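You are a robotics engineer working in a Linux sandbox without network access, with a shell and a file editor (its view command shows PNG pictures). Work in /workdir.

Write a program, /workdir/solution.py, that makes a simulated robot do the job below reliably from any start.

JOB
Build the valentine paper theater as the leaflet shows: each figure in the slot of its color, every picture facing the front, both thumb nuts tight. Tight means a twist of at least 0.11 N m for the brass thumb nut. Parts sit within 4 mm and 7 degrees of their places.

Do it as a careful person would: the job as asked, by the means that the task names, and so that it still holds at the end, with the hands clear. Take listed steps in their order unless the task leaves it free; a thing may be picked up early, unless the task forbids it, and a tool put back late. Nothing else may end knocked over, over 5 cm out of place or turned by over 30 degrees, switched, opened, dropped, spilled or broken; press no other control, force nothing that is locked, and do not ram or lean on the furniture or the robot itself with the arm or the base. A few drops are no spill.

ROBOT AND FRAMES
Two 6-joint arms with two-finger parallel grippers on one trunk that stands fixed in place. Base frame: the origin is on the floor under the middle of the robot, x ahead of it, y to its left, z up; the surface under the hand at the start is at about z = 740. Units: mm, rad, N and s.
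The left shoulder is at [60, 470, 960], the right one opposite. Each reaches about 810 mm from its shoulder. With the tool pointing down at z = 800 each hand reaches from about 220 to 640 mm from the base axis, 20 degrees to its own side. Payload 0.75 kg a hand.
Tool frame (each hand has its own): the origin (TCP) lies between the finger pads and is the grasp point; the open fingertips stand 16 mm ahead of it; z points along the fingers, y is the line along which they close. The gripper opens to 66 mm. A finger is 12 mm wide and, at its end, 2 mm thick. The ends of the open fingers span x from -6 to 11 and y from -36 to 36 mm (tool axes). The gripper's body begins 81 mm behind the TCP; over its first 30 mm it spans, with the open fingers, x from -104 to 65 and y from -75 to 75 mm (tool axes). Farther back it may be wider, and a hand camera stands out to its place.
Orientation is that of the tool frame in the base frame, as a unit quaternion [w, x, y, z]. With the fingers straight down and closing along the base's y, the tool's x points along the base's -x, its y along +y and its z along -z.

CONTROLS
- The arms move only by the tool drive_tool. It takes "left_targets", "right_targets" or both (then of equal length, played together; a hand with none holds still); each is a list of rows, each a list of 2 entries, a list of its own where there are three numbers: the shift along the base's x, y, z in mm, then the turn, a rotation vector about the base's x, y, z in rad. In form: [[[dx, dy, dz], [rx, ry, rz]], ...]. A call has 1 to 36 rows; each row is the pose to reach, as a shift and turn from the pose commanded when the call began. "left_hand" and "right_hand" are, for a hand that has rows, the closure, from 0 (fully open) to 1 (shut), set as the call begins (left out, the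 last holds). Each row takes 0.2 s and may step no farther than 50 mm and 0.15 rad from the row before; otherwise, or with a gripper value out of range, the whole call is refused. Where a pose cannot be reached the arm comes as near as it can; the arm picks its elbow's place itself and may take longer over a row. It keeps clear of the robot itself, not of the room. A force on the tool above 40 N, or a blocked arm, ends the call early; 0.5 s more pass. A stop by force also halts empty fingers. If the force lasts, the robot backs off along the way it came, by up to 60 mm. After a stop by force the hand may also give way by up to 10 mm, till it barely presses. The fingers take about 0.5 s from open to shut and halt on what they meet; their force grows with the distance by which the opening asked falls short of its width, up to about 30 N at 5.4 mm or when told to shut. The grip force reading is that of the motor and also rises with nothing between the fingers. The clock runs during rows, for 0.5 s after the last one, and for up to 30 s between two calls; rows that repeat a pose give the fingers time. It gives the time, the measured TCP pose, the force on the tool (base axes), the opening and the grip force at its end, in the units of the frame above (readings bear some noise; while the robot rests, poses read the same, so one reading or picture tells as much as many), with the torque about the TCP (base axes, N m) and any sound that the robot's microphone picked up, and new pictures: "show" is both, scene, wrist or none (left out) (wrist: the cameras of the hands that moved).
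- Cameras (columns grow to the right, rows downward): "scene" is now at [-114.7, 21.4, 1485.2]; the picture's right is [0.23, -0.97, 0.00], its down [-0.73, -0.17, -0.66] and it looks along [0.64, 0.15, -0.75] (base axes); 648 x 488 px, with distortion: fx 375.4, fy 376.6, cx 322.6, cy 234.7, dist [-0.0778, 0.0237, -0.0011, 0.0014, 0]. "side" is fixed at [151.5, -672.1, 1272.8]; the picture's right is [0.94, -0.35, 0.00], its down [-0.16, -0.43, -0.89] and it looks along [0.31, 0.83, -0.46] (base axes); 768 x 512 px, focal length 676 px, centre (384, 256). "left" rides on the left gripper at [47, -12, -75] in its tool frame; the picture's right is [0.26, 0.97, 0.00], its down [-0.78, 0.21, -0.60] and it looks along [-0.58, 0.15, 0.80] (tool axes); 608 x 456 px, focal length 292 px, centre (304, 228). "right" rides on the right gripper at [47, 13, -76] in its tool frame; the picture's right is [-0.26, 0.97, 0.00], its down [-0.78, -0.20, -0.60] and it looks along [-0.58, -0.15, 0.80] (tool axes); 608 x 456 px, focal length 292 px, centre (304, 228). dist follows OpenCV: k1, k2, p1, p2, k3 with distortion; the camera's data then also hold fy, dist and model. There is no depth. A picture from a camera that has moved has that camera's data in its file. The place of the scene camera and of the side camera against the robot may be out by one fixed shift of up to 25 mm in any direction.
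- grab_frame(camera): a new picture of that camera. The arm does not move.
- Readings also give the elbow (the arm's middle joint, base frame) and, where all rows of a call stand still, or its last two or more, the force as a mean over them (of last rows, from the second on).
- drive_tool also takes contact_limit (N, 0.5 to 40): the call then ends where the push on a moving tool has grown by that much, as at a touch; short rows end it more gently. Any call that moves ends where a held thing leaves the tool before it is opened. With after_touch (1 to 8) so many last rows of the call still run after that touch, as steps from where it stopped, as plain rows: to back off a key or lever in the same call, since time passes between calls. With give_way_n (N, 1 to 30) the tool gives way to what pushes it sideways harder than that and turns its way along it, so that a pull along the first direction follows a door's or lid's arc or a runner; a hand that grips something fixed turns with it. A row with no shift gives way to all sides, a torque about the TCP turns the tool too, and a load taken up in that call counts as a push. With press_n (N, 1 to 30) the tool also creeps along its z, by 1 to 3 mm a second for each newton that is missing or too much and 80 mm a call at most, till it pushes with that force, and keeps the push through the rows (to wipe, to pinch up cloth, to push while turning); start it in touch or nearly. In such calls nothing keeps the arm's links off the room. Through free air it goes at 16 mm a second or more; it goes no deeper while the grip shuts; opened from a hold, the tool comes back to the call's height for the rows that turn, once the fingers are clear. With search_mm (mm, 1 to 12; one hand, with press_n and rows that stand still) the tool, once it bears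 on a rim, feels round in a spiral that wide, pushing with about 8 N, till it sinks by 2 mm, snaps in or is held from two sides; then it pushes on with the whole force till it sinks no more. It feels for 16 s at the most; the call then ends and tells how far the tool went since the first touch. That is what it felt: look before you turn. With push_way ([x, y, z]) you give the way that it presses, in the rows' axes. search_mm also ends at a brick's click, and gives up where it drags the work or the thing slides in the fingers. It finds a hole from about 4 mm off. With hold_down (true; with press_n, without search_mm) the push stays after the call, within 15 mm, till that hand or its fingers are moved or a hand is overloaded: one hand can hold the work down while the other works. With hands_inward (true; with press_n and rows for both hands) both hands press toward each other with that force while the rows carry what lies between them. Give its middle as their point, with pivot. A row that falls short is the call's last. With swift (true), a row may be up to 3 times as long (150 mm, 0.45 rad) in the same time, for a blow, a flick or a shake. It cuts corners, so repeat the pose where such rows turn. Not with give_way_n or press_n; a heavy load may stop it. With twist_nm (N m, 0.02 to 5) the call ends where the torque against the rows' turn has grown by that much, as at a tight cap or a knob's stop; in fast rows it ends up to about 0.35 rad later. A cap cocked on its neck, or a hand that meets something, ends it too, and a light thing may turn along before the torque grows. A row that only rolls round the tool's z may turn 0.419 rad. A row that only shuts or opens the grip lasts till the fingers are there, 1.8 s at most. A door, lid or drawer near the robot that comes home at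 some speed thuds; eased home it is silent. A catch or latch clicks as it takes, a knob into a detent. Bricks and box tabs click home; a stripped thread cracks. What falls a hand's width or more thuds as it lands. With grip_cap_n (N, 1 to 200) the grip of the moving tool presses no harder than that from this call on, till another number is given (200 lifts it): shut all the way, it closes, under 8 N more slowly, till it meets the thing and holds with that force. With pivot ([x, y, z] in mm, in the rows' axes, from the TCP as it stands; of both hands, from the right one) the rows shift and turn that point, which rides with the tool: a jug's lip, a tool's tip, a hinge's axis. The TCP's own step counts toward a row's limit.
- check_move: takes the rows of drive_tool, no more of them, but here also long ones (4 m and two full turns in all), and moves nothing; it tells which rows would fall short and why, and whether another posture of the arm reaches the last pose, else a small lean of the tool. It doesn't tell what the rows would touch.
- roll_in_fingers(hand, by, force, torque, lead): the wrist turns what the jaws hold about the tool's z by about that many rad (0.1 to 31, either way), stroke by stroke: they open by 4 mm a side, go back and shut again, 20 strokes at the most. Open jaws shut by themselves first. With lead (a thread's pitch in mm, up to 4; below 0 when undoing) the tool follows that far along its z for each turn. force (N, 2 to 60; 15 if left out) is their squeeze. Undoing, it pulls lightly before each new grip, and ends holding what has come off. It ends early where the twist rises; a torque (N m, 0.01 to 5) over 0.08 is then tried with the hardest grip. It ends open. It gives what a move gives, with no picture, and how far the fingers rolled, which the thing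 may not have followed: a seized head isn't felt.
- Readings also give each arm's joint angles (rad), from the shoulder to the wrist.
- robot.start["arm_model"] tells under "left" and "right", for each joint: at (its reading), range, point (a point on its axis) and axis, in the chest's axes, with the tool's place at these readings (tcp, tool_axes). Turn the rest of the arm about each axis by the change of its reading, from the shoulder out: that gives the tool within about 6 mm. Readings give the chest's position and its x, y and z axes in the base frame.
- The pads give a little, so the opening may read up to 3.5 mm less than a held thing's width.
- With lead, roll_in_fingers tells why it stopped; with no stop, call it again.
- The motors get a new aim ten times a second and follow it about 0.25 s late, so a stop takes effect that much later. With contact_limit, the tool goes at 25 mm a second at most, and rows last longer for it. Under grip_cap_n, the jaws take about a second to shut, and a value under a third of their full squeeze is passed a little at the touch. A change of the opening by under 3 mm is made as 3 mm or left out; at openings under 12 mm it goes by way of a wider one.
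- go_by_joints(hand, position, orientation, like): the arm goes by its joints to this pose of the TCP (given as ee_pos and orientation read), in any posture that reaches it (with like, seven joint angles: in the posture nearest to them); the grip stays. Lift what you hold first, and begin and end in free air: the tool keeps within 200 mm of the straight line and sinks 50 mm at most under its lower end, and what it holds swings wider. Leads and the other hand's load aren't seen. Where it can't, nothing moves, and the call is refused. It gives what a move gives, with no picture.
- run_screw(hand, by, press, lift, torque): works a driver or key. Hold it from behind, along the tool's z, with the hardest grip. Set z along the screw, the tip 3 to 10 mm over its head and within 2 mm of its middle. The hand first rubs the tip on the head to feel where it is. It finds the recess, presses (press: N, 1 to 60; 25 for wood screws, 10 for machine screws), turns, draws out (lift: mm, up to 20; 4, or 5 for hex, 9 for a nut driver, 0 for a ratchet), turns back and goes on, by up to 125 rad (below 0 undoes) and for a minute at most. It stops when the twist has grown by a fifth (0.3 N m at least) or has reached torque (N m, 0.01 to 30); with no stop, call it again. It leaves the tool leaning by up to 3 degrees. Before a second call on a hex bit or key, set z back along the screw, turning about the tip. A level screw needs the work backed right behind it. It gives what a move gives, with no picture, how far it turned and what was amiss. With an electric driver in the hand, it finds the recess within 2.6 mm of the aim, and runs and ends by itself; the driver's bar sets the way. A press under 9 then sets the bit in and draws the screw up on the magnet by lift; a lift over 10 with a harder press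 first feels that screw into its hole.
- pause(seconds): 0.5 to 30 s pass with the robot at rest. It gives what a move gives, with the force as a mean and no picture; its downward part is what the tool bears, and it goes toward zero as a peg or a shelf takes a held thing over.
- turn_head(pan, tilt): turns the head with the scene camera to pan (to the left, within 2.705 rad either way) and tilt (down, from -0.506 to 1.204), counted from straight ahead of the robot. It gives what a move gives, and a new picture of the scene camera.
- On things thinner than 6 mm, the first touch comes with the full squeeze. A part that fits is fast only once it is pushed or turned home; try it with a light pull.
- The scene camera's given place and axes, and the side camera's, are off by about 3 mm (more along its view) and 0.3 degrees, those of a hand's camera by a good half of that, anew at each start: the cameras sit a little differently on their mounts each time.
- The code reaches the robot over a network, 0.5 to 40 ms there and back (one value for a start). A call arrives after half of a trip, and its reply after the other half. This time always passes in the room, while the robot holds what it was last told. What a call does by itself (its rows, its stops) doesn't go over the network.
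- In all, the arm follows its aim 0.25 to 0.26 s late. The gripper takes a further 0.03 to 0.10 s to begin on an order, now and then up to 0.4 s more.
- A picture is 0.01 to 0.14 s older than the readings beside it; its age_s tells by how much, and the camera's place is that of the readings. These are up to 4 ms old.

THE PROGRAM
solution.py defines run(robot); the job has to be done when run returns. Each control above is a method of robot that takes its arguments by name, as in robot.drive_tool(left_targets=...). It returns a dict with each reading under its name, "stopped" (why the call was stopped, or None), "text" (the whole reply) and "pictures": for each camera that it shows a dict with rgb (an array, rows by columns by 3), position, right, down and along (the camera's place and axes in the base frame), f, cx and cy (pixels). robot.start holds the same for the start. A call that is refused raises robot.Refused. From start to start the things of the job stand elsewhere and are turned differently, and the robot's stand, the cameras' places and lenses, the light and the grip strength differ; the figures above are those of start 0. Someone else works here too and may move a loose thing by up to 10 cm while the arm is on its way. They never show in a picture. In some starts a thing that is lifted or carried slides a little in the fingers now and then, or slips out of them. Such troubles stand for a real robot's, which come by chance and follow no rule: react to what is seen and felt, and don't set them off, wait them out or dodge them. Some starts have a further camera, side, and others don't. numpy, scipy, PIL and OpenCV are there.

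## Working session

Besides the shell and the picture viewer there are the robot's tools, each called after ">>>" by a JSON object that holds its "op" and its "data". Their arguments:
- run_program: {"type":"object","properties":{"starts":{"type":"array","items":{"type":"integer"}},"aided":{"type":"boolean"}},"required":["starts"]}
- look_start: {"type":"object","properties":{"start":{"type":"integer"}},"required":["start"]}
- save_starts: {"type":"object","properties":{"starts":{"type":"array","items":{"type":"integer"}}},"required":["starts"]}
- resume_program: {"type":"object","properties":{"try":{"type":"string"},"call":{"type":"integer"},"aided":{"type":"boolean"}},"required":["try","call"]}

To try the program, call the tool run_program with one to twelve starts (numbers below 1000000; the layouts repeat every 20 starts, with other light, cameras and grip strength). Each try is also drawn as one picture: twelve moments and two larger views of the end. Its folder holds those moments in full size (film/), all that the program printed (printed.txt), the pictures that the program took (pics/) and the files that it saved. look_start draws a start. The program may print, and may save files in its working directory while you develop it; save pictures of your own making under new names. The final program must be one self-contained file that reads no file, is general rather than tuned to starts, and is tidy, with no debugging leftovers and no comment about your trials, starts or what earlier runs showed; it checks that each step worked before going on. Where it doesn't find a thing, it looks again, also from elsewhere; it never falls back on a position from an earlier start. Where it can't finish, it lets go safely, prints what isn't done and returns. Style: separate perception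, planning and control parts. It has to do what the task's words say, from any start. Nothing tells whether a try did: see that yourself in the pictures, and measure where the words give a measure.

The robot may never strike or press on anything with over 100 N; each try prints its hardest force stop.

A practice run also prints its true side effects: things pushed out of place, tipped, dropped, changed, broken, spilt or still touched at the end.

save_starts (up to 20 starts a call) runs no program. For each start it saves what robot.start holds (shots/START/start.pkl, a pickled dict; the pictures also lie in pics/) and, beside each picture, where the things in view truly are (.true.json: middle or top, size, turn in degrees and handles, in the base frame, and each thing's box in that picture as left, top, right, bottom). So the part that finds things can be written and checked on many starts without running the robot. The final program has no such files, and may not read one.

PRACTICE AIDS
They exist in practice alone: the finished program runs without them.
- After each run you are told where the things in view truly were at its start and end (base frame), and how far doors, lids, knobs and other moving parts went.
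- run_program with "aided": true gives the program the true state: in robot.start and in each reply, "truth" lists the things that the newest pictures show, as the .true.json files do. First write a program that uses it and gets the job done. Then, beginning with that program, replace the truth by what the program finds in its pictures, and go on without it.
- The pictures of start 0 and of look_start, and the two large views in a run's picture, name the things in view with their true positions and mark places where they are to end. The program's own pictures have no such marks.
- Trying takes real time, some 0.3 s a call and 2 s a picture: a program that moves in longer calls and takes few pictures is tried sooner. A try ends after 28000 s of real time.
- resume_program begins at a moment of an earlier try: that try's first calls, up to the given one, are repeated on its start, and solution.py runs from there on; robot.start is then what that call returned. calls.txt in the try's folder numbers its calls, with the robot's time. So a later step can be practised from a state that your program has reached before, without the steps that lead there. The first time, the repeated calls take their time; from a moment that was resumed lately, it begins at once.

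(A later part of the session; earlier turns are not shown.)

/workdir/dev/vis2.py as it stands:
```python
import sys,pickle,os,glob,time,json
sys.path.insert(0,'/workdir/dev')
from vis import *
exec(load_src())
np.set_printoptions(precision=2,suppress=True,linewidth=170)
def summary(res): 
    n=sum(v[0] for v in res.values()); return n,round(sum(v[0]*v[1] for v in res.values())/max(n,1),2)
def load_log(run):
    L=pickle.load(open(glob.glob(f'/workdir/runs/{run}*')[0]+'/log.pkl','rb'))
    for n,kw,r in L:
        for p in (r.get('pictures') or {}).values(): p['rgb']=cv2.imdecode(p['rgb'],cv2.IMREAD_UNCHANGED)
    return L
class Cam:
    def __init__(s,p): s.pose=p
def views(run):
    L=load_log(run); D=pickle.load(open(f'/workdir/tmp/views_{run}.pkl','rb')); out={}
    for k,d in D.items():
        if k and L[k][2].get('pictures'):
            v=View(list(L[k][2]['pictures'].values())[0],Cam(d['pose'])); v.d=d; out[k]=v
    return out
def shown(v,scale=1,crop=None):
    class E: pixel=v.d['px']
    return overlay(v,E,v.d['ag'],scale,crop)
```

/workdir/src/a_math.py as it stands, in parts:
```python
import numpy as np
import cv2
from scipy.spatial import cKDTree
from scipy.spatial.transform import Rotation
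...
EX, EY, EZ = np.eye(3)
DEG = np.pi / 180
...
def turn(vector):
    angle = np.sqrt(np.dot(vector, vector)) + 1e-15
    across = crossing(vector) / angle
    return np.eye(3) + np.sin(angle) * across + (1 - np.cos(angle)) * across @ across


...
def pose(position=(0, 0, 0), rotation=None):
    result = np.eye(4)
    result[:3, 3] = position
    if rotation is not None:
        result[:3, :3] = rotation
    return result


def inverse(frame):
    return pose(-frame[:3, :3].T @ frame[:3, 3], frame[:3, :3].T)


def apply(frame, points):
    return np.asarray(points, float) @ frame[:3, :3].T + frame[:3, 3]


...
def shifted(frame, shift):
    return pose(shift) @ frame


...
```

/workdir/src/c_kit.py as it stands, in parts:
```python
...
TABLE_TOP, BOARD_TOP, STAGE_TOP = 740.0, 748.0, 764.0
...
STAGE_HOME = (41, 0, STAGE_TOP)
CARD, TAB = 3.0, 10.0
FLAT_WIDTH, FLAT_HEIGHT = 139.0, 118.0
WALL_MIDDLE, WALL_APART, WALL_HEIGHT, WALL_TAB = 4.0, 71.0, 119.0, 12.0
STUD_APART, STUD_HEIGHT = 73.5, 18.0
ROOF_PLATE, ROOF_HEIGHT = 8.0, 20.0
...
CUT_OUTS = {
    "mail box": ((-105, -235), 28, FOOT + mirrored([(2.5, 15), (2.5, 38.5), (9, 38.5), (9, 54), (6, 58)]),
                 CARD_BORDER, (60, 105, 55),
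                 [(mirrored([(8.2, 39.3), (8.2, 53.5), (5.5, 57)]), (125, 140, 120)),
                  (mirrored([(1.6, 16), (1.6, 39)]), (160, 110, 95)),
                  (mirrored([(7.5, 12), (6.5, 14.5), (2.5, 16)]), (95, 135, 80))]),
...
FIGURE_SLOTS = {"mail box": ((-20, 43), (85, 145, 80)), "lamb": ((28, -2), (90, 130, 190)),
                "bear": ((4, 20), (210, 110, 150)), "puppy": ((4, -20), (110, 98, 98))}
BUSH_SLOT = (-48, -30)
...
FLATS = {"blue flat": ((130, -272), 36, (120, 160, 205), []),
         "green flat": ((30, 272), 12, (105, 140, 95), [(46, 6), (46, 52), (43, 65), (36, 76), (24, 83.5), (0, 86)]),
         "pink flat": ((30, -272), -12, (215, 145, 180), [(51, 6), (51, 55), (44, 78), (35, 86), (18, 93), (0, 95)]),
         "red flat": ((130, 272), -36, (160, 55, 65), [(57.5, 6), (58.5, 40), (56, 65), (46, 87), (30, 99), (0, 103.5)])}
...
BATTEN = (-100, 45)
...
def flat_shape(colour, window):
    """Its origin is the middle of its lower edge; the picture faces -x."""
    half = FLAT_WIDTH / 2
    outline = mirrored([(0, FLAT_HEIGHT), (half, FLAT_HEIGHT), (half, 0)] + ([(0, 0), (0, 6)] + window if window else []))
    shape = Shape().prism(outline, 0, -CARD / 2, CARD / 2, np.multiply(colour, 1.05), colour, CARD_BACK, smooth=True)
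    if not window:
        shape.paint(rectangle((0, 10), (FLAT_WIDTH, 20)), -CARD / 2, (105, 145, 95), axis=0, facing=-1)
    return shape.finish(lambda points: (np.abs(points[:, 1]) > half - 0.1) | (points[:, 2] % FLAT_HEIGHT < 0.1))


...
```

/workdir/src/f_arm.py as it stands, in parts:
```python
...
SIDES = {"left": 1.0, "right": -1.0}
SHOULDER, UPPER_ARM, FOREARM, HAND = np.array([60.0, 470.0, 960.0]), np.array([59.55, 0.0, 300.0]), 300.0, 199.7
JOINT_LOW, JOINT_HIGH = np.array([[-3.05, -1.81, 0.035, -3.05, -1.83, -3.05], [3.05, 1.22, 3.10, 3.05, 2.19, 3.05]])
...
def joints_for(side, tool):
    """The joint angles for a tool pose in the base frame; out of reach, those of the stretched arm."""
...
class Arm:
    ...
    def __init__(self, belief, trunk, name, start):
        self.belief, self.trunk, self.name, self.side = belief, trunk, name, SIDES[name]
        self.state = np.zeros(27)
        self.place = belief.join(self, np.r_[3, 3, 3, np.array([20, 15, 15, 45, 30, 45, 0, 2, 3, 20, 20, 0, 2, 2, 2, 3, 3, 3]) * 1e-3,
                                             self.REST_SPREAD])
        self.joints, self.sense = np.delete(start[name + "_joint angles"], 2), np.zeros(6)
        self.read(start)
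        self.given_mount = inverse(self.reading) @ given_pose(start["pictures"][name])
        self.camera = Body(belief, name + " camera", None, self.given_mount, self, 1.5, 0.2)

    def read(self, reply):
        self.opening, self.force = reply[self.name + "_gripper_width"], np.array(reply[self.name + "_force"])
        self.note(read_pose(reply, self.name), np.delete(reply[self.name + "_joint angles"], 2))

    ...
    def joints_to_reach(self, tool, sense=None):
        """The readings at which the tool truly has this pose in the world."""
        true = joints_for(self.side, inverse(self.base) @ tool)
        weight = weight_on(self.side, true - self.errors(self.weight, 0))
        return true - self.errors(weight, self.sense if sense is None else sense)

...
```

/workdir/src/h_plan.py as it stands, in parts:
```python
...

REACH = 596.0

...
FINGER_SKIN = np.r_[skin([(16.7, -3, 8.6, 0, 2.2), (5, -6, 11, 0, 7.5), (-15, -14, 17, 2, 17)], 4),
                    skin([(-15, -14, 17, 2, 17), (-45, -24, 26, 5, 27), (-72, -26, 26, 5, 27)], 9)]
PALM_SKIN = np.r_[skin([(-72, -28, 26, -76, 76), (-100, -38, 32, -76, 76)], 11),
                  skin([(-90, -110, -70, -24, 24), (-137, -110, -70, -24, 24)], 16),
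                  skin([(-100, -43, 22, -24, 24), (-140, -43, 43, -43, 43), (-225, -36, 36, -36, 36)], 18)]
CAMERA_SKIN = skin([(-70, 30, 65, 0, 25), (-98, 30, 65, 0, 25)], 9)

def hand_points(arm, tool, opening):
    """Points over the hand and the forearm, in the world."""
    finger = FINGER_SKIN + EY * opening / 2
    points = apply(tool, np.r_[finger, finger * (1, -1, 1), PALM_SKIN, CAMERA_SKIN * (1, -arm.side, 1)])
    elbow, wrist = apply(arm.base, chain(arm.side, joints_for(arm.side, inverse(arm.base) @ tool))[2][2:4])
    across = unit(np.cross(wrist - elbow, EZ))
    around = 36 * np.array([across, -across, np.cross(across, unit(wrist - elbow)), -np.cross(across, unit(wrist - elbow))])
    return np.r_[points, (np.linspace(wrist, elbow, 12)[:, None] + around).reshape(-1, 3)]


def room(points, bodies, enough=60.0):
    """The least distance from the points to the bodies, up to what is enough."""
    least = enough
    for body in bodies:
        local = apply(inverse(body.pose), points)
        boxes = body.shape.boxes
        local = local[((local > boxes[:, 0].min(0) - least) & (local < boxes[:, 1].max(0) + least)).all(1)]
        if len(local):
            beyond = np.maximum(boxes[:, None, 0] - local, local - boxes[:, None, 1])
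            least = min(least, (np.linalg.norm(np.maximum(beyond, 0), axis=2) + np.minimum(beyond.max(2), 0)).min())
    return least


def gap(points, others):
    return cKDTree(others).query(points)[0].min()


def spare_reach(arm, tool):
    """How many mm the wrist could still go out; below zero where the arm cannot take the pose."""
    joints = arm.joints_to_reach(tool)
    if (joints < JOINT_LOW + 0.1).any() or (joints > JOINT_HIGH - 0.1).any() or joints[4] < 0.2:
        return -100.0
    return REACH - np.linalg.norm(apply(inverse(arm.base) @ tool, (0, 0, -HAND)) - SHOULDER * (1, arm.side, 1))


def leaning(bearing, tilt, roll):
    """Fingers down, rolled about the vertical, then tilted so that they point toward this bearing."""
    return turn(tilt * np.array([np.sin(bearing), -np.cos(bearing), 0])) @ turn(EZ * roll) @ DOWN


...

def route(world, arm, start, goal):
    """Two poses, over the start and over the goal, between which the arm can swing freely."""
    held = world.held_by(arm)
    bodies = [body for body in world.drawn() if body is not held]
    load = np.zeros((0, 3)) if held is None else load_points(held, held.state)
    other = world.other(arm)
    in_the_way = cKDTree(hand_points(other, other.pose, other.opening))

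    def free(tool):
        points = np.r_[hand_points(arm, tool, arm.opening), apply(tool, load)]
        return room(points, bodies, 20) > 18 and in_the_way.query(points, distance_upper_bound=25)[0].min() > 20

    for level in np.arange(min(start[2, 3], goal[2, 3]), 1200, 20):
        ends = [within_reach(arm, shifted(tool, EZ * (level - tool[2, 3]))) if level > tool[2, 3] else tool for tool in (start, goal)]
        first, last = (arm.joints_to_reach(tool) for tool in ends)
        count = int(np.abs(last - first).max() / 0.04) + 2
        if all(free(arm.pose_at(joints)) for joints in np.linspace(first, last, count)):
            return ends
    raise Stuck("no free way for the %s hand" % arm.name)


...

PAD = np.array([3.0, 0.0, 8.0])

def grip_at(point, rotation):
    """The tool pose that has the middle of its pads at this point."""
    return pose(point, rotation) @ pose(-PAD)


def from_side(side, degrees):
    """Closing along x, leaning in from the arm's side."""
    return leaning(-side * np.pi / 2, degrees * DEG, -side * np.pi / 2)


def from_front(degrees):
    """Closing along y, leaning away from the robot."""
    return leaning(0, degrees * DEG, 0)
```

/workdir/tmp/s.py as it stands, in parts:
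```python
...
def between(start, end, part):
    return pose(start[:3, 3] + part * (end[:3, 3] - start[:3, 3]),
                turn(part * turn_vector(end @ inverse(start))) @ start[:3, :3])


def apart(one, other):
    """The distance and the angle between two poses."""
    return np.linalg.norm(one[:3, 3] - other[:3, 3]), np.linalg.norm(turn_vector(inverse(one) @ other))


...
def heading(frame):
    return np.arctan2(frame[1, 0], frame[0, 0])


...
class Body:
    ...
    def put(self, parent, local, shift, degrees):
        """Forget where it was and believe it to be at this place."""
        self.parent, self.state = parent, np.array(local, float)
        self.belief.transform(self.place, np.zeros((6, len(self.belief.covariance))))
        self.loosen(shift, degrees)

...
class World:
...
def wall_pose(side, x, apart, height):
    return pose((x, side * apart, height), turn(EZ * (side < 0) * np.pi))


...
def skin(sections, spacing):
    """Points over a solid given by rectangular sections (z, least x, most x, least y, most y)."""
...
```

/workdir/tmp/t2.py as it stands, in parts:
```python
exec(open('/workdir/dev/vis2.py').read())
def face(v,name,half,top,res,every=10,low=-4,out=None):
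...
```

```bash
cd /workdir; export OMP_NUM_THREADS=1 OPENBLAS_NUM_THREADS=1; git init -q . 2>/dev/null; printf 'runs\nshots\ntmp\npics\nstart0\n__pycache__\n' > .gitignore; git add -A >/dev/null 2>&1; git -c user.name=a -c user.email=a@b commit -qm "before planner" 2>&1 | tail -1
sed -i 's/(\[(0, 0), (0, 6)\] + window if window else \[\])/([(0.01, 0), (0.01, 6)] + window if window else [])/' src/c_kit.py
sed -i 's/np.array(\[20, 15, 15, 45, 30, 45, 0, 2, 3, 20, 20, 0, 2, 2, 2, 3, 3, 3\])/np.array([20, 15, 15, 55, 35, 55, 0, 1, 2, 6, 6, 0, 1, 1, 1, 2, 2, 2])/' src/f_arm.py
mv src/i_hand.py src/j_hand.py
python3 - <<'E'
p='/workdir/src/h_plan.py'; s=open(p).read()
a=s.index('PAD = np.array')
s=s[:a].rstrip()+'\n\n\n'
s=s.replace('''def room(points, bodies, enough=60.0):
    """The least distance from the points to the bodies, up to what is enough."""
    least = enough
    for body in bodies:
        local = apply(inverse(body.pose), points)
        boxes = body.shape.boxes
''','''def room(points, bodies, enough):
    """The least distance from the points to the bodies, up to what is enough."""
    least = enough
    for body in bodies:
        local = apply(inverse(body.pose), points)
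        boxes = body.shape.boxes
''')
s=s.replace('''def gap(points, others):
    return cKDTree(others).query(points)[0].min()


''','')
s=s.replace('''def hand_points(arm, tool, opening):
    """Points over the hand and the forearm, in the world."""
    finger = FINGER_SKIN + EY * opening / 2
    points = apply(tool, np.r_[finger, finger * (1, -1, 1), PALM_SKIN, CAMERA_SKIN * (1, -arm.side, 1)])
    elbow''','''def hand_points(arm, tool, opening):
    finger = FINGER_SKIN + EY * opening / 2
    return apply(tool, np.r_[finger, finger * (1, -1, 1), PALM_SKIN, CAMERA_SKIN * (1, -arm.side, 1)])


def arm_points(arm, tool, opening):
    """Points over the hand and the forearm, in the world."""
    elbow''').replace("return np.r_[points, (np.linspace(wrist","return np.r_[hand_points(arm, tool, opening), (np.linspace(wrist")
a=s.index('def route')
s=s[:a]+s[a:].replace('hand_points','arm_points')
open(p,'w').write(s)
E
cat > src/i_jobs.py <<'E'
# ============================================================================
# Planning: the leaflet's steps, the grips for them, and where the stage stands
# ============================================================================

PAD = np.array([3.0, 0.0, 8.0])
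APPROACH, HOVER = 40.0, 12.0
HALF_TURN = pose(rotation=turn(EZ * np.pi))

Grip = namedtuple("Grip", "arm tool cost sweep", defaults=[0.0])
Solid = namedtuple("Solid", "shape pose")


def grip_at(point, rotation):
    """The tool pose that has the middle of its pads at this point."""
    return pose(point, rotation) @ pose(-PAD)


def grip_over(point, rotation, floor):
    """The same, drawn back along the fingers until their tips end at this height."""
    tool = grip_at(point, rotation)
    lowest = apply(tool, [(-3, 0, 16.7), (8.6, 0, 16.7)])[:, 2].min()
    return tool @ pose(EZ * (floor - lowest) / rotation[2, 2])


def from_side(side, degrees):
    """Closing along x, leaning in from the arm's side."""
    return leaning(-side * np.pi / 2, degrees * DEG, -side * np.pi / 2)


def from_front(degrees):
    """Closing along y, leaning away from the robot."""
    return leaning(0, degrees * DEG, 0)


def card_grips(arm, height, offsets, flip_cost):
    return [Grip(arm, grip_at((0, arm.side * offset, height), from_side(arm.side, tilt) @ turn(EZ * np.pi * flip)),
                 ((tilt - 30) / 25) ** 2 + (offset / 60) ** 2 + flip * flip_cost)
            for tilt in range(22, 71, 8) for offset in offsets for flip in (0, 1)]


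def wall_grips(arm):
    return [Grip(arm, inverse(wall_pose(arm.side, 0, 0, 0)) @ grip_at((-offset, 0, 108), from_front(tilt)),
                 ((tilt - 25) / 25) ** 2 + (offset / 40) ** 2) for tilt in range(15, 66, 10) for offset in (0, 20, 36)]


def roof_grips(arm):
    return [Grip(arm, grip_over((0, 0, 16), from_side(arm.side, tilt), ROOF_PLATE + 1.5), ((tilt - 20) / 25) ** 2)
            for tilt in range(10, 51, 10)]


def nut_grips(arm):
    """A leaning hand turns the nut by sweeping round it, so far to either side."""
    return [Grip(arm, grip_over((0, 0, 8), leaning(bearing, tilt * DEG, bearing), 2.5), (tilt / 22) ** 2 + 25 / sweep, sweep * DEG)
            for bearing in -arm.side * np.arange(18, 80, 18) * DEG for tilt in range(0, 49, 8) for sweep in (72, 54, 36)]


def bush_grips(arm):
    """In front of the red flat there is no room for a hand across the card, so it is taken by its edges."""
    return [Grip(arm, pose((0, 0, 18), from_front(tilt)) @ pose((-3, 0, -12)), ((tilt - 50) / 15) ** 2) for tilt in (45, 50, 55, 60)]


class Job:
    """One part, its seat on the stage, and the grips that can take it there."""

    def __init__(self, part, seat, depth, grips, widths, host=None, turns=1, drop=0):
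        self.part, self.seat, self.depth, self.grips, self.host, self.turns, self.drop = part, seat, depth, grips, host, turns, drop
        self.open, self.shut, self.loose = widths
        self.fits, self.picks = {}, {}

    def tools(self, grip):
        """The poses of the hand at the seat, on the stage."""
        return [self.seat @ pose(rotation=turn(EZ * angle)) @ grip.tool for angle in {-grip.sweep, 0.0, grip.sweep}]


def leaflet(world):
    parts, arms = world.parts, world.arms
    jobs = []
    for name, (slot, _) in FIGURE_SLOTS.items():
        top = parts[name].shape.boxes[0, 1, 2]
        grips = card_grips(arms["left" if CUT_OUTS[name][0][1] > 0 else "right"], top - 13, [0], 0.2)
        jobs.append(Job(parts[name], pose((*slot, -TAB)), TAB, grips, (20, 1.8, 14)))
    for name, side in SIDES.items():
        jobs.append(Job(parts[name + " wall"], wall_pose(side, WALL_MIDDLE, WALL_APART, 0), WALL_TAB, wall_grips(arms[name]),
                        (30, 11, 26)))
    for name, (stand, groove, *_) in FLATS.items():
        grips = card_grips(arms["left" if stand[1] > 0 else "right"], FLAT_HEIGHT - 8, [0, 20, 40, 55], -0.2)
        jobs.append(Job(parts[name], pose((WALL_MIDDLE + groove, 0, 0)), WALL_HEIGHT, grips, (22, 1.8, 12), drop=30))
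    roof = Job(parts["roof"], pose((WALL_MIDDLE, 0, WALL_HEIGHT)), STUD_HEIGHT,
               roof_grips(arms["left"]) + roof_grips(arms["right"]), (32, 15.2, 28), turns=2)
    jobs.append(roof)
    for name, side in SIDES.items():
        jobs.append(Job(parts[name + " nut"], pose((WALL_MIDDLE, side * STUD_APART, WALL_HEIGHT + ROOF_PLATE)),
                        STUD_HEIGHT - ROOF_PLATE, nut_grips(arms[name]), (42, 23, 38), turns=20))
    jobs.append(Job(parts["bush"], pose((*BUSH_SLOT, -TAB)), TAB, bush_grips(arms["right"]), (66, 56.4, 64)))
    jobs.append(Job(parts["heart"], roof.seat @ pose(EZ * (ROOF_HEIGHT - TAB)), TAB, card_grips(arms["left"], 46, [9], -0.2),
                    (20, 1.8, 14), host=roof))
    return jobs


def pinch_cost(clear):
    return 6 / (clear + 3) - 0.4 if clear > 0 else np.inf


def stretch_cost(spare):
    return max(0.0, 1 - spare / 30) if spare > 0 else np.inf


class Planner:
    DRAG_COST = 1.5
    PLACES = [pose((x, y, STAGE_TOP), turn(EZ * yaw * DEG))
              for x in (-14, 0, 14, 28, 42) for y in (-42, -21, 0, 21, 42) for yaw in (-24, -12, 0, 12, 24)]

    def __init__(self, world):
        self.world, self.jobs = world, leaflet(world)
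        self.table = {}

    def built(self, job):
        """What stands on the stage before this job."""
        earlier = self.jobs[:self.jobs.index(job)] if job else self.jobs
        return [Solid(self.world.stage.shape, pose())] + [Solid(one.part.shape, one.seat) for one in earlier]

    def waiting(self, job):
        """What stands round the stage while this job's part is in the hand."""
        later = self.jobs[self.jobs.index(job) + 1:] if job else []
        return [self.world.table, self.world.board] + [one.part for one in later if one.part not in self.world.unplaced]

    def fit(self, job, grip):
        """The cost of the hand's closeness to the theater, and how far over its seat the part has to be let go."""
        if id(grip) not in job.fits:
            points = np.concatenate([hand_points(grip.arm, tool, job.loose) for tool in job.tools(grip)])
            job.fits[id(grip)] = min((pinch_cost(room(points + EZ * drop, self.built(job), 12) + 1) + drop / 20, drop)
                                     for drop in range(0, job.drop + 1, 5))
        return job.fits[id(grip)]

    def pick(self, job, grip):
        """The cost of taking the part with this grip, which of its like turns is taken, and the hand's pose on it."""
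        part, arm = job.part, grip.arm
        others = self.waiting(job)
        best = (np.inf, None, None)
        for like in (pose(rotation=turn(EZ * 2 * np.pi * k / job.turns)) for k in range(job.turns)):
            for skew in sorted(range(-12, 13, 3), key=abs) if job.drop else [0]:
                local = grip.tool @ pose(PAD, turn(EX * skew * DEG)) @ pose(-PAD)
                tool = part.pose @ like @ local
                poses = tool, tool @ pose(-EZ * APPROACH), shifted(tool, EZ * 25)
                cost = stretch_cost(min(spare_reach(arm, one) for one in poses)) + (skew / 9) ** 2
                if cost < best[0]:
                    points = np.concatenate([arm_points(arm, one, job.open) for one in poses[:2]])
                    cost += pinch_cost(room(points[points[:, 2] > BOARD_TOP + 6], others, 12) + 1)
                    best = min(best, (cost, like, local), key=lambda entry: entry[0])
        return best

    def choose(self, job, stage, margin=0.0):
        """The best grip for a job with the stage at this pose, and its cost."""
        best = (np.inf, None)
        for grip in sorted(job.grips, key=lambda one: one.cost):
            if grip.cost >= best[0]:
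                break
            tools = [stage @ tool for tool in job.tools(grip)]
            if min(wrist_spare(grip.arm, tool) for tool in tools) < margin:
                continue
            cost, drop = self.fit(job, grip)
            tools = [shifted(tool, EZ * height) for tool in tools for height in (drop, job.depth + HOVER)]
            if cost + grip.cost < best[0]:
                cost += grip.cost + stretch_cost(min(spare_reach(grip.arm, tool) for tool in tools) - margin)
            if cost < best[0]:
                if id(grip) not in job.picks:
                    job.picks[id(grip)] = self.pick(job, grip)
                cost += job.picks[id(grip)][0]
            if cost < best[0]:
                points = np.concatenate([arm_points(grip.arm, tool, job.loose) for tool in tools[::2]])
                cost += pinch_cost(room(points, self.waiting(job), 12) - margin / 2)
                best = min(best, (cost, grip), key=lambda entry: entry[0])
        return best
E
python3 - <<'E'
p='/workdir/src/h_plan.py'; s=open(p).read()
s=s.replace('''def spare_reach(arm, tool):
    """How many mm the wrist could still go out; below zero where the arm cannot take the pose."""
    joints = arm.joints_to_reach(tool)
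    if (joints < JOINT_LOW + 0.1).any() or (joints > JOINT_HIGH - 0.1).any() or joints[4] < 0.2:
        return -100.0
    return REACH - np.linalg.norm(apply(inverse(arm.base) @ tool, (0, 0, -HAND)) - SHOULDER * (1, arm.side, 1))
''','''def wrist_spare(arm, tool):
    """How many mm the wrist could still go out."""
    return REACH - np.linalg.norm(tool[:3, 3] - tool[:3, 2] * HAND - apply(arm.base, SHOULDER * (1, arm.side, 1)))


def spare_reach(arm, tool):
    """The same, but below zero where a joint cannot take the pose."""
    spare = wrist_spare(arm, tool)
    if spare > 0:
        joints = joints_for(arm.side, inverse(arm.base) @ tool) - arm.state[arm.OFFSET]
        if (joints < JOINT_LOW + 0.1).any() or (joints > JOINT_HIGH - 0.1).any() or joints[4] < 0.2:
            return -100.0
    return spare
''')
open(p,'w').write(s)
p='/workdir/src/a_math.py'; s=open(p).read()
s=s.replace("import numpy as np\nimport cv2\n","from collections import namedtuple\n\nimport cv2\nimport numpy as np\n")
open(p,'w').write(s)
E
cat > dev/lay.py <<'E'
exec(open('/workdir/dev/vis2.py').read())
def layout(k):
    st=pickle.load(open(f'/workdir/shots/{k}/start.pkl','rb')); T=json.load(open(f'/workdir/shots/{k}/pics/000_scene.true.json'))['things']
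    for c in('left','right','side'):
        f=f'/workdir/shots/{k}/pics/000_{c}.true.json'
        if os.path.exists(f): T+=[t for t in json.load(open(f))['things'] if not any(u['name']==t['name'] and u['centre']==t['centre'] for u in T)]
    b=[t for t in T if 'board' in t['name']][0]['centre']; w=World(st); w.trunk.put(None,pose((-b[0],-b[1],0)),0,0)
    r=[t for t in T if 'roof' in t['name']][0]
    w.parts['roof'].put(None,pose((r['centre'][0]-b[0],r['centre'][1]-b[1],r['centre'][2]-10),turn(EZ*(r['yaw']+90)*DEG)),0,0)
    N=sorted([t for t in T if 'nut' in t['name']],key=lambda t:-t['centre'][1])
    for n,t in zip(SIDES,N): w.parts[n+' nut'].put(None,pose((t['centre'][0]-b[0],t['centre'][1]-b[1],748)),0,0)
    w.unplaced=set(); return w,b[:2],T,st
def tilt(g): return round(np.arccos(-g.tool[2,2])/DEG)
E
cat > tmp/t.py <<'E'
exec(open('/workdir/dev/lay.py').read())
for k in (18,2,7,1,0,5,6,17):
    w,b,T,st=layout(k); P=Planner(w); t=time.time(); print(k,b)
    a=[];c=[]
    for j in P.jobs:
        cost,g=P.choose(j,w.stage.pose); a.append(f'{cost:.1f}/{tilt(g)}' if g else '-')
        best=min(((P.choose(j,S,6),S) for S in P.PLACES),key=lambda e:e[0][0]); (cost,g),S=best
        c.append(f'{cost:.1f}/{tilt(g)}' if g else '-')
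    print('  home',*a); print('  best',*c,round(time.time()-t))
E
python3 tmp/t.py
```

```text
bash: line 112: git: command not found
18 [410.0, -27.0]
  home -0.1/30 0.1/38 0.2/22 0.2/22 -0.1/25 -0.1/25 0.0/38 0.5/22 0.3/30 0.3/22 0.1/20 0.7/24 0.7/0 1.2/60 -0.1/38
  best 0.0/30 0.0/30 0.3/22 0.3/22 0.0/25 0.0/25 -0.2/30 0.4/22 0.4/22 0.4/22 0.1/20 0.8/40 0.8/24 1.3/60 -0.1/30 19
2 [410.0, 23.0]
  home 0.2/30 -0.1/30 0.2/22 0.1/22 -0.1/25 -0.1/25 0.3/30 0.3/22 0.3/22 0.3/30 0.1/30 0.7/0 0.7/24 1.2/60 -0.2/30
  best 0.0/30 0.0/30 0.3/22 0.3/22 0.0/25 0.0/25 -0.2/30 0.4/22 0.4/22 0.4/22 0.1/20 0.8/24 0.8/40 1.3/60 -0.1/30 18
7 [460.0, -27.0]
  home 0.1/30 3.6/54 0.6/38 1.3/46 0.1/25 -0.1/25 0.7/46 0.9/54 0.3/22 0.4/22 0.6/30 0.7/32 0.7/24 1.2/60 0.5/46
  best 0.0/30 0.0/30 0.3/22 0.3/22 0.0/25 0.0/25 -0.2/30 0.4/30 0.4/22 0.4/30 0.1/20 0.8/40 0.8/40 1.3/60 -0.1/30 19
1 [460.0, 23.0]
  home 1.5/38 0.3/38 1.4/38 0.2/22 -0.1/25 0.0/25 1.4/62 0.5/22 0.5/22 0.3/22 0.7/30 0.7/24 0.7/32 1.2/60 -0.1/38
  best 0.0/30 0.0/30 0.3/22 0.3/22 0.0/25 0.0/25 -0.2/30 0.4/22 0.4/30 0.4/22 0.1/20 0.8/40 0.8/40 1.3/60 -0.1/30 19
0 [460.0, 73.0]
  home - -0.1/30 - 0.1/22 -0.1/25 0.6/35 1.7/70 0.3/22 1.3/54 0.3/30 0.1/30 0.7/8 0.7/40 1.2/60 -0.2/30
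  best 0.3/38 0.0/30 0.3/22 0.3/22 0.0/25 0.2/25 -0.0/38 0.4/22 0.4/22 0.4/22 0.1/20 0.8/24 0.8/40 1.3/60 -0.1/30 16
5 [510.0, 23.0]
  home - - - 2.8/54 0.1/25 0.4/35 5.8/70 1.3/54 1.3/62 1.1/46 2.0/50 0.7/32 0.7/40 1.2/60 1.0/46
  best 0.3/30 0.0/30 0.3/22 0.3/22 0.0/25 0.2/35 0.8/38 0.4/30 0.4/22 1.1/30 0.1/20 0.8/40 0.8/40 1.3/60 -0.1/30 17
6 [560.0, -27.0]
  home - - - - 1.2/45 0.4/35 - - 2.1/62 - - 6.7/48 0.7/40 1.2/60 -
  best 0.3/38 1.5/46 0.3/22 1.0/54 0.6/35 0.2/35 3.2/46 0.6/22 0.4/22 3.9/38 0.4/30 0.8/40 0.8/40 1.3/60 0.2/38 11
17 [560.0, 23.0]
  home - - - - 0.4/35 1.1/45 - - - 5.4/54 - 0.7/40 6.7/48 - -
  best 1.0/38 0.3/38 1.2/46 0.5/38 0.2/35 0.5/35 4.1/46 0.6/22 0.6/22 3.4/38 0.7/40 0.8/40 0.8/40 1.3/60 -0.0/30 11
```

```bash
cd /workdir; export OMP_NUM_THREADS=1 OPENBLAS_NUM_THREADS=1; python3 - <<'E'
p='/workdir/src/i_jobs.py'; s=open(p).read()
s=s.replace("def card_grips(arm, height, offsets, flip_cost):","def card_grips(arm, height, offsets, flipped):").replace("+ flip * flip_cost)","+ 0.2 * (flip != flipped))")
s=s.replace("top - 13, [0], 0.2)","top - 13, [0], False)").replace("[0, 20, 40, 55], -0.2)","[0, 20, 40, 55], True)").replace("46, [9], -0.2)","46, [9], True)")
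s=s.replace('''def pinch_cost(clear):
    return 6 / (clear + 3) - 0.4 if clear > 0 else np.inf
''','''def cheapest(options, terms):
    """The least cost and its option; `terms` yields the parts of an option's cost, the quickest to work out first."""
    best = (np.inf, None)
    for option in options:
        total = 0.0
        for term in terms(option):
            total += term
            if total >= best[0]:
                break
        else:
            best = (total, option)
    return best


def pinch_cost(clear):
    return max(0.0, 6 / (clear + 3) - 0.4) if clear > 0 else np.inf
''')
a=s.index('    def pick(self')
s=s[:a]+'''    def pick(self, job, grip):
        """The cost of taking the part with this grip: which of its like turns is taken, and how askew."""
        def terms(option):
            like, skew = option
            tool = job.part.pose @ like @ askew(grip.tool, skew)
            poses = tool, tool @ pose(-EZ * APPROACH), shifted(tool, EZ * 25)
            yield (skew / 9) ** 2
            yield stretch_cost(min(spare_reach(grip.arm, one) for one in poses))
            points = np.concatenate([arm_points(grip.arm, one, job.open) for one in poses[:2]])
            yield pinch_cost(room(points[points[:, 2] > BOARD_TOP + 12], self.waiting(job), 12) + 1)

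        if id(grip) not in job.picks:
            likes = [pose(rotation=turn(EZ * 2 * np.pi * k / job.turns)) for k in range(job.turns)]
            likes.sort(key=lambda like: abs(grip.arm.joints_to_reach(job.part.pose @ like @ grip.tool)[[3, 5]]).sum())
            skews = sorted(range(-12, 13, 2), key=abs) if job.drop else [0]
            job.picks[id(grip)] = cheapest([(like, skew) for like in likes for skew in skews], terms)
        return job.picks[id(grip)]

    def choose(self, job, stage, margin=0.0):
        """The least cost of a job with the stage at this pose, and the grip for it."""
        def terms(grip):
            yield grip.cost
            tools = [stage @ tool for tool in job.tools(grip)]
            yield np.inf if min(wrist_spare(grip.arm, tool) for tool in tools) < margin else 0
            cost, drop = self.fit(job, grip)
            yield cost
            yield self.pick(job, grip)[0]
            yield stretch_cost(min(spare_reach(grip.arm, shifted(tool, EZ * height))
                                   for tool in tools for height in (drop, job.depth + HOVER)) - margin)
            points = np.concatenate([arm_points(grip.arm, shifted(tool, EZ * drop), job.loose) for tool in tools])
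            yield pinch_cost(room(points, self.waiting(job), 12) - margin / 2)

        return cheapest(sorted(job.grips, key=lambda grip: grip.cost), terms)

    def stands_free(self, stage, job):
        rim = skin([(z, -58, 58, -86, 86) for z in (-10, 0)], 5)
        others = [self.world.board] + [one.part for one in self.jobs[self.jobs.index(job):] if one.part not in self.world.unplaced]
        return room(apply(stage, rim[(np.abs(rim[:, :2]) == (58, 86)).any(1)]), others, 6) > 5.5

    def outlook(self, job):
        """For each of the places, the least cost of this job and all later ones with the stage there."""
        ahead = np.full(len(self.PLACES), self.DRAG_COST)
        for one in self.jobs[self.jobs.index(job):][::-1]:
            if one not in self.table:
                self.table[one] = np.array([self.choose(one, place, 5)[0] if self.stands_free(place, one) else np.inf
                                            for place in self.PLACES])
            ahead = np.minimum(self.table[one], 50) + np.minimum(ahead, ahead.min() + self.DRAG_COST)
            yield one, ahead
'''
s=s.replace('''def from_side(side''','''def askew(tool, degrees):
    """The pose turned about its pads, out of the plane of what they hold."""
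    return tool @ pose(PAD, turn(EX * degrees * DEG)) @ pose(-PAD)


def from_side(side''')
open(p,'w').write(s)
E
cat > tmp/t.py <<'E'
exec(open('/workdir/dev/lay.py').read())
for k in eval(sys.argv[1]):
    w,b,T,st=layout(k); P=Planner(w); t=time.time()
    V=dict(P.outlook(P.jobs[0])); S=w.stage.pose; out=[]
    for i,j in enumerate(P.jobs):
        stay=0; best=np.inf
        for n in range(i,len(P.jobs)):
            stay+=P.choose(P.jobs[n],S)[0]
            best=min(best,stay+(V[P.jobs[n+1]].min()+P.DRAG_COST if n+1<len(P.jobs) else 0))
            if stay>best: break
        if V[j].min()+P.DRAG_COST<best:
            S=P.PLACES[V[j].argmin()]; out.append(f'[{S[0,3]:.0f},{S[1,3]:.0f},{heading(S)/DEG:.0f}]')
        c,g=P.choose(j,S); out.append(f'{c:.1f}/{tilt(g)}'+(f'd{P.fit(j,g)[1]}' if P.fit(j,g)[1] else '')+(f's{P.pick(j,g)[1][1]}' if P.pick(j,g)[1][1] else '')+(f'w{g.sweep/DEG:.0f}' if g.sweep else '') if g else '-')
    print(k,b,round(time.time()-t),'s',*out,flush=True)
E
(python3 tmp/t.py "18,2,7,1,4,0,3,9,11,19" > tmp/o1 2>&1 &  python3 tmp/t.py "16,5,10,6,15,17" > tmp/o2 2>&1; wait); cat tmp/o1 tmp/o2
```

```text
18 [410.0, -27.0] 14 s 0.0/30 0.1/38 0.4/30 0.4/38 0.0/25 0.0/25 0.3/38 1.2/38d5 0.5/30d5 0.7/30d5 0.1/20 1.7/16w36 1.0/8w72 1.5/55 0.1/38
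2 [410.0, 23.0] 14 s 0.2/38 0.0/30 0.6/38 0.2/30 0.0/25 0.0/25 1.3/46 0.7/30d5 0.8/38d10 0.5/22 0.2/30 1.0/8w72 1.7/16w36 1.5/55 0.0/30
7 [460.0, -27.0] 13 s 0.2/30 [14,21,0] 0.3/38 0.5/30 0.4/38 0.0/25 0.0/25 1.4/46 1.3/38d5 0.8/38d10 0.7/30d5 0.4/30 1.8/16w36 1.7/16w54 1.5/55 0.1/38
1 [460.0, 23.0] 13 s [14,-21,0] 0.2/38 0.1/38 0.6/38 0.4/38 0.0/25 0.0/25 1.5/46 1.2/38d5 0.9/38d10 0.7/30d5 0.5/30 1.7/16w36 1.7/16w36 1.5/55 0.1/38
4 [460.0, 23.0] 15 s [-14,-21,0] 0.0/30 0.0/30 0.4/30 0.2/30 0.0/25 0.0/25 0.7/38 0.8/38d10 0.7/30d5 0.5/30d5 0.2/30 1.2/8w54 1.3/8w54 1.5/55 0.0/30
0 [460.0, 73.0] 11 s [28,-21,-12] 1.6/46 0.3/38 1.3/38 0.2/30 0.0/25 0.4/35 2.0/46d10 1.6/38d5 1.4/38d5 0.5/30d5 0.5/30 [-14,-42,12] 0.9/0w72 2.0/16w36 1.5/55 0.0/30
3 [460.0, 73.0] 13 s [0,-42,0] 0.2/38 0.0/30 0.7/38 0.2/30 0.0/25 0.1/25 2.0/38d10 0.7/30d5 0.9/38d5 0.5/22 0.2/30 1.0/8w72 2.0/16w36 1.5/55 0.0/30
9 [460.0, 73.0] 13 s [0,-42,0] 0.2/38 0.0/30 0.7/38 0.2/30 0.0/25 0.1/25 2.0/38d10 0.7/30d5 0.9/38d5 0.5/22 0.2/30 1.0/8w72 2.0/16w36 1.5/55 0.0/30
11 [460.0, 73.0] 14 s [0,-42,0] 0.2/38 0.0/30 0.7/38 0.2/30 0.0/25 0.1/25 2.0/38d10 0.7/30d5 0.9/38d5 0.5/22 0.2/30 1.0/8w72 2.0/16w36 1.5/55 0.0/30
19 [460.0, 73.0] 12 s [28,-21,-12] 1.6/46 0.3/38 1.3/38 0.2/30 0.0/25 0.4/35 2.0/46d10 1.6/38d5 1.4/38d5 0.5/30d5 0.5/30 [-14,-42,12] 0.9/0w72 2.0/16w36 1.5/55 0.0/30
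16 [460.0, 73.0] 13 s [0,-42,0] 0.2/38 0.0/30 0.7/38 0.2/30 0.0/25 0.1/25 2.0/38d10 0.7/30d5 0.9/38d5 0.5/22 0.2/30 1.0/8w72 2.0/16w36 1.5/55 0.0/30
5 [510.0, 23.0] 12 s [28,-21,-24] 1.3/38 [42,0,12] 0.9/38 [28,-21,-24] 1.0/38 [42,21,12] 0.7/38 0.0/25 0.6/35 [28,-21,-24] 1.9/46s-4 [42,21,12] 1.7/38d5 [28,-21,-24] 1.1/38d5 [42,21,12] 1.3/38d10s4 0.8/40 [-14,0,0] 1.7/16w36 2.6/24w36 1.5/55 0.1/38
10 [510.0, 23.0] 13 s [0,-21,0] 0.7/38 1.3/46 1.3/38 1.0/46 0.0/25 0.2/35 3.3/46d15s-4 2.2/46d10 1.6/38d5 1.3/38d10s4 1.1/40 2.4/16w36 2.4/24w36 1.5/55 0.5/46
6 [560.0, -27.0] 9 s [14,-21,-24] 0.8/38 [14,-21,-24] - 1.0/38 [14,-21,-24] - 0.9/45 0.2/35 4.2/46s-12 [42,-21,24] 3.9/54d15 [14,-21,-24] 1.1/38d5 [42,21,12] 5.0/54d15s12 [14,-21,-24] 0.7/40 [0,42,24] 2.8/24w36 5.5/40w36 1.5/55 0.4/46
15 [560.0, -27.0] 10 s [0,-42,0] 0.6/38 [0,-42,0] - 1.3/38 [28,21,24] 3.3/54 [28,-21,-24] 1.0/45 0.5/35 4.5/46d15s-12 [28,21,24] 2.7/46d10 [28,-21,-24] 1.4/38d5 [28,21,24] 4.4/46d15s12 1.9/50 4.2/32w36 [0,-42,-24] 1.7/16w36 1.5/55 [0,42,24] 0.4/46
17 [560.0, 23.0] 10 s [0,-42,-24] 1.4/38 [0,-42,-24] - 1.5/38 [42,21,24] 1.5/46 [0,-42,-24] 0.4/35 0.7/45 4.4/46d15s-12 [42,21,24] 2.2/46d5 [0,-42,-24] 1.2/38d5 [42,21,24] 3.9/38d10s12 [0,-42,-24] 0.8/40 [0,42,24] 1.7/16w36 [0,-42,-24] 2.7/24w36 [0,42,24] 1.5/55 0.1/38
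```

```bash
cd /workdir; export OMP_NUM_THREADS=1 OPENBLAS_NUM_THREADS=1; sed -i 's/^REACH = 596.0/REACH = 598.0/' src/h_plan.py; python3 - <<'E'
p='/workdir/src/i_jobs.py'; s=open(p).read()
s=s.replace("FLAT_HEIGHT - 8, [0","FLAT_HEIGHT - 6, [0")
s=s.replace('''class Job:''','''def stage_grips(arm, side, wall_stands):
    """The stage is pulled by the front edge of a wall, or before that by the rim beside the wall's slot."""
    if wall_stands:
        return [Grip(arm, grip_at((-42, side * WALL_APART, height), from_front(tilt)), ((tilt - 50) / 25) ** 2 + height / 200)
                for tilt in (40, 50, 60) for height in (25, 45)]
    return [Grip(arm, grip_over((x, side * 80.1, -2), from_front(tilt), -6), ((tilt - 20) / 25) ** 2 + (x / 40) ** 2)
            for tilt in (10, 20, 30, 40) for x in (2, -16)]


class Job:''')
s=s.replace('''    PLACES = [pose((x, y, STAGE_TOP), turn(EZ * yaw * DEG))
              for x in (-14, 0, 14, 28, 42) for y in (-42, -21, 0, 21, 42) for yaw in (-24, -12, 0, 12, 24)]

    def __init__(self, world):
        self.world, self.jobs = world, leaflet(world)
        self.table = {}
''','''    ROOF_REST = pose((BATTEN[0] - 8, 0, BOARD_TOP + 8))
    RIM = np.array([point for point in skin([(z, -58, 58, -86, 86) for z in (-10, 0)], 5) if (abs(point[:2]) == (58, 86)).any()])

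    def __init__(self, world):
        self.world, self.jobs = world, leaflet(world)
        places = [pose((x, y, STAGE_TOP), turn(EZ * yaw * DEG))
                  for yaw in range(-36, 37, 12) for y in range(-60, 61, 15) for x in range(-15, 46, 12)]
        self.places = [place for place in places if self.stands_free(place, [world.board])]
        self.table = {}
''')
a=s.index('    def stands_free')
s=s[:a]+'''    def stands_free(self, stage, others, margin=5.5):
        return room(apply(stage, self.RIM), others, margin + 1) > margin

    def loose(self, job):
        """The parts that lie on the mat until this job is done."""
        return [one.part for one in self.jobs[self.jobs.index(job):] if one.turns > 1 and one.part not in self.world.unplaced]

    def outlook(self, job, roof=None):
        """For this job and each later one, the least cost of all from there on with the stage at each of the places."""
        ahead, result = np.full(len(self.places), self.DRAG_COST), [np.zeros(len(self.places))]
        for one in self.jobs[self.jobs.index(job):][::-1]:
            if one not in self.table:
                self.table[one] = np.array([self.choose(one, place, 4)[0] for place in self.places])
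            others = [roof if roof and part.shape is roof.shape else part for part in self.loose(one)]
            free = np.array([self.stands_free(place, others) for place in self.places])
            ahead = np.where(free, np.minimum(self.table[one], 30), 60) + np.minimum(ahead, ahead.min() + self.DRAG_COST)
            result.insert(0, ahead)
        return result

    def cost_of_staying(self, job, outlook):
        """The least cost of all from this job on, if it is done with the stage where it is."""
        so_far, least = 0.0, np.inf
        for one, later in zip(self.jobs[self.jobs.index(job):], outlook[1:]):
            so_far += self.choose(one, self.world.stage.pose)[0]
            least = min(least, so_far + later.min() + self.DRAG_COST)
            if so_far > least:
                break
        return least

    def pull(self, job, start, goal):
        """The least cost of pulling the stage straight from start to goal before this job, and the grip for it."""
        path = [between(start, goal, part) for part in np.linspace(0, 1, 7)]
        around = self.waiting(job) + [job.part] * bool(job and job.part not in self.world.unplaced)
        if not all(self.stands_free(stage, around[1:], 2) for stage in path[2:]):
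            return np.inf, None

        def terms(grip):
            yield grip.cost
            yield stretch_cost(min(spare_reach(grip.arm, stage @ grip.tool) for stage in path))
            yield pinch_cost(room(hand_points(grip.arm, grip.tool, 22), self.built(job)[1:], 3) + 5)
            points = np.concatenate([arm_points(grip.arm, stage @ grip.tool, 22) for stage in path])
            yield pinch_cost(room(points, around, 12) - 2)

        standing = [solid.shape for solid in self.built(job)]
        return cheapest([grip for arm in self.world.arms.values() for name, side in SIDES.items()
                         for grip in stage_grips(arm, side, self.world.parts[name + " wall"].shape in standing)], terms)

    def first_pull(self, job, goal):
        """The grip and the end of the first of one or two pulls that take the stage to the goal."""
        start = self.world.stage.pose
        cost, grip = self.pull(job, start, goal)
        if cost < 3:
            return grip, goal
        middle = between(start, goal, 0.5)
        for via in sorted(self.places, key=lambda place: np.dot(apart(place, middle), (1, 100)))[:40]:
            first = self.pull(job, start, via)
            if first[0] + self.DRAG_COST < cost and first[0] + self.pull(job, via, goal)[0] + self.DRAG_COST < cost:
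                return first[1], via
        return (grip, goal) if grip else None

    def better_place(self, job):
        """The pull that should come before this job, if any."""
        if self.choose(job, self.world.stage.pose)[0] < 1 and not self.table:
            return None
        outlook = self.outlook(job)
        staying = self.cost_of_staying(job, outlook)
        for k in np.argsort(outlook[0])[:12]:
            if outlook[0][k] + self.DRAG_COST < staying and np.isfinite(self.table[job][k]):
                pull = self.first_pull(job, self.places[k])
                if pull:
                    return pull
        return None

    def roof_is_in_the_way(self, job):
        roof = self.world.parts["roof"]
        if roof not in self.loose(job) or not self.table:
            return False
        return self.outlook(job, Solid(roof.shape, self.ROOF_REST))[0].min() + self.DRAG_COST < self.outlook(job)[0].min()
'''
open(p,'w').write(s)
E
cat > dev/plans.py <<'E'
exec(open('/workdir/dev/lay.py').read())
for k in eval(sys.argv[1]):
    w,b,T,st=layout(k); P=Planner(w); t=time.time(); out=[]
    for i,j in enumerate(P.jobs):
        for n in range(4):
            p=P.better_place(j)
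            if P.roof_is_in_the_way(j):
                w.parts['roof'].put(None,P.ROOF_REST,0,0); out.append('PARK'); P.jobs[10].picks.clear(); continue
            if not p: break
            g,S=p; w.stage.put(None,S,0,0); out.append(f'[{g.arm.name[0]}{np.sign(g.tool[1,3]):+.0f} {tilt(g)}:{S[0,3]:.0f},{S[1,3]:.0f},{heading(S)/DEG:.0f}]')
        c,g=P.choose(j,w.stage.pose); out.append(f'{c:.1f}/{tilt(g)}'+(f'd{P.fit(j,g)[1]}' if P.fit(j,g)[1] else '')+(f's{P.pick(j,g)[1][1]}' if P.pick(j,g)[1][1] else '')+(f'w{g.sweep/DEG:.0f}' if g.sweep else '') if g else '-')
        j.part.put(w.stage,j.seat,0,0)
    out.append('home' if P.first_pull(None,pose(STAGE_HOME)) else 'NOHOME')
    print(k,b,len(P.places),round(time.time()-t),'s',*out,flush=True)
E
(python3 dev/plans.py "18,7,1,0,3" > tmp/o1 2>&1 &  python3 dev/plans.py "5,10,6,15,17" > tmp/o2 2>&1; wait); cat tmp/o1 tmp/o2
```

```text
Traceback (most recent call last):
  File "/workdir/dev/plans.py", line 13, in <module>
    out.append('home' if P.first_pull(None,pose(STAGE_HOME)) else 'NOHOME')
                         ~~~~~~~~~~~~^^^^^^^^^^^^^^^^^^^^^^^
  File "<string>", line 1267, in first_pull
  File "<string>", line 1249, in pull
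AttributeError: 'NoneType' object has no attribute 'part'
Traceback (most recent call last):
  File "/workdir/dev/plans.py", line 13, in <module>
    out.append('home' if P.first_pull(None,pose(STAGE_HOME)) else 'NOHOME')
                         ~~~~~~~~~~~~^^^^^^^^^^^^^^^^^^^^^^^
  File "<string>", line 1267, in first_pull
  File "<string>", line 1249, in pull
AttributeError: 'NoneType' object has no attribute 'part'
```

```bash
cd /workdir; export OMP_NUM_THREADS=1 OPENBLAS_NUM_THREADS=1; python3 - <<'E'
p='/workdir/src/i_jobs.py'; s=open(p).read()
s=s.replace("around = self.waiting(job) + [job.part] * bool(job and job.part not in self.world.unplaced)","around = self.waiting(job) + ([job.part] if job and job.part not in self.world.unplaced else [])")
open(p,'w').write(s)
E
(python3 dev/plans.py "18,7,1,0,3" > tmp/o1 2>&1 &  python3 dev/plans.py "5,10,6,15,17" > tmp/o2 2>&1; wait); cat tmp/o1 tmp/o2
```

```text
18 [410.0, -27.0] 173 12 s 0.0/30 0.1/38 0.4/30 0.4/38 0.0/25 0.0/25 0.2/38 1.0/38d5 0.5/30d5 0.6/30d5 0.1/20 1.7/16w36 0.9/0w72 1.5/55 0.1/38 home
7 [460.0, -27.0] 173 20 s 0.1/30 PARK [r-1 30:-15,15,0] 0.0/30 0.4/30 0.2/30 0.0/25 0.0/25 0.4/38 0.8/38d5 0.5/30d5 0.5/30d5 0.2/30 1.4/8w54 1.1/8w72 1.5/55 0.0/30 home
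1 [460.0, 23.0] 173 21 s PARK [l+1 30:-15,-30,0] 0.0/30 0.0/30 0.4/30 0.2/30 0.0/25 0.0/25 0.5/38 0.8/38d5 0.5/30d5 0.5/30d5 0.2/30 1.3/8w54 1.1/8w54 1.5/55 0.0/30 home
0 [460.0, 73.0] 173 19 s PARK [l+1 30:-15,-30,0] 0.2/38 0.0/30 0.6/38 0.2/30 0.0/25 0.0/25 1.5/46 0.5/30d5 0.8/38d5 0.4/22 0.0/20 0.9/0w72 1.9/16w36 1.5/55 0.0/30 home
3 [460.0, 73.0] 173 20 s [l+1 30:-15,-30,0] 0.2/38 0.0/30 0.6/38 0.2/30 0.0/25 0.0/25 1.5/46 0.5/30d5 0.8/38d5 0.4/22 0.0/20 0.9/0w72 1.9/16w36 1.5/55 0.0/30 home
5 [510.0, 23.0] 173 21 s PARK [l+1 30:-15,-15,0] 0.4/38 0.4/38 0.9/38 0.4/38 0.0/25 0.2/35 2.7/46d10s4 1.4/38d5 1.1/38d5 1.1/38d5s4 0.7/40 1.8/16w36 2.2/16w36 1.5/55 0.1/38 home
10 [510.0, 23.0] 173 20 s PARK [l+1 30:-15,-15,0] 0.4/38 0.4/38 0.9/38 0.4/38 0.0/25 0.2/35 2.7/46d10s4 1.4/38d5 1.1/38d5 1.1/38d5s4 0.7/40 1.8/16w36 2.2/16w36 1.5/55 0.1/38 home
6 [560.0, -27.0] 173 25 s PARK [l+1 40:-3,-30,-12] 0.3/38 [r-1 20:9,-30,12] [r+1 40:21,-15,36] 2.1/54 [r+1 40:9,-30,12] [r-1 30:21,-30,-36] 0.7/38 [r-1 30:-3,30,12] 1.5/46 0.5/35 0.2/35 [r-1 50:21,-45,-36] 3.3/46s12 [r-1 40:21,45,36] 1.5/38d5 [r-1 40:21,-45,-36] 0.7/38d5 [r-1 40:21,45,36] 3.8/46d10s12 0.9/40 2.8/24w36 [r-1 40:-3,-60,-36] 1.2/8w54 [r-1 50:-3,60,24] 1.5/55 0.1/38 home
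15 [560.0, -27.0] 173 26 s PARK [l+1 40:-3,-30,-12] 0.3/38 [r-1 20:9,-30,12] [r+1 40:21,-15,36] 2.1/54 [r+1 40:9,-30,12] [r-1 30:21,-30,-36] 0.7/38 [r-1 30:-3,30,12] 1.5/46 0.5/35 0.2/35 [r-1 50:21,-45,-36] 3.3/46s12 [r-1 40:21,45,36] 1.5/38d5 [r-1 40:21,-45,-36] 0.7/38d5 [r-1 40:21,45,36] 3.8/46d10s12 0.9/40 2.8/24w36 [r-1 40:-3,-60,-36] 1.2/8w54 [r-1 50:-3,60,24] 1.5/55 0.1/38 home
17 [560.0, 23.0] 173 63 s PARK [l+1 30:-3,-30,-12] 1.9/54 [r-1 30:-3,0,0] [r-1 30:-3,30,12] 0.8/38 [r-1 30:-3,0,0] [r-1 30:-3,-30,-12] 1.8/46 [r-1 30:-3,0,0] [r-1 30:-3,30,12] 0.6/38 0.2/35 0.8/45 [l+1 40:21,-45,-36] 4.0/46s-12 [l+1 40:21,45,36] 0.8/38d5 [l+1 40:21,-45,-36] 1.2/38d5 [l+1 40:9,45,24] 3.4/38d5s12 0.6/30 1.8/16w36 [r-1 50:-3,-60,-36] 1.9/16w36 [r-1 50:-3,60,24] 1.5/55 0.0/30 home
```

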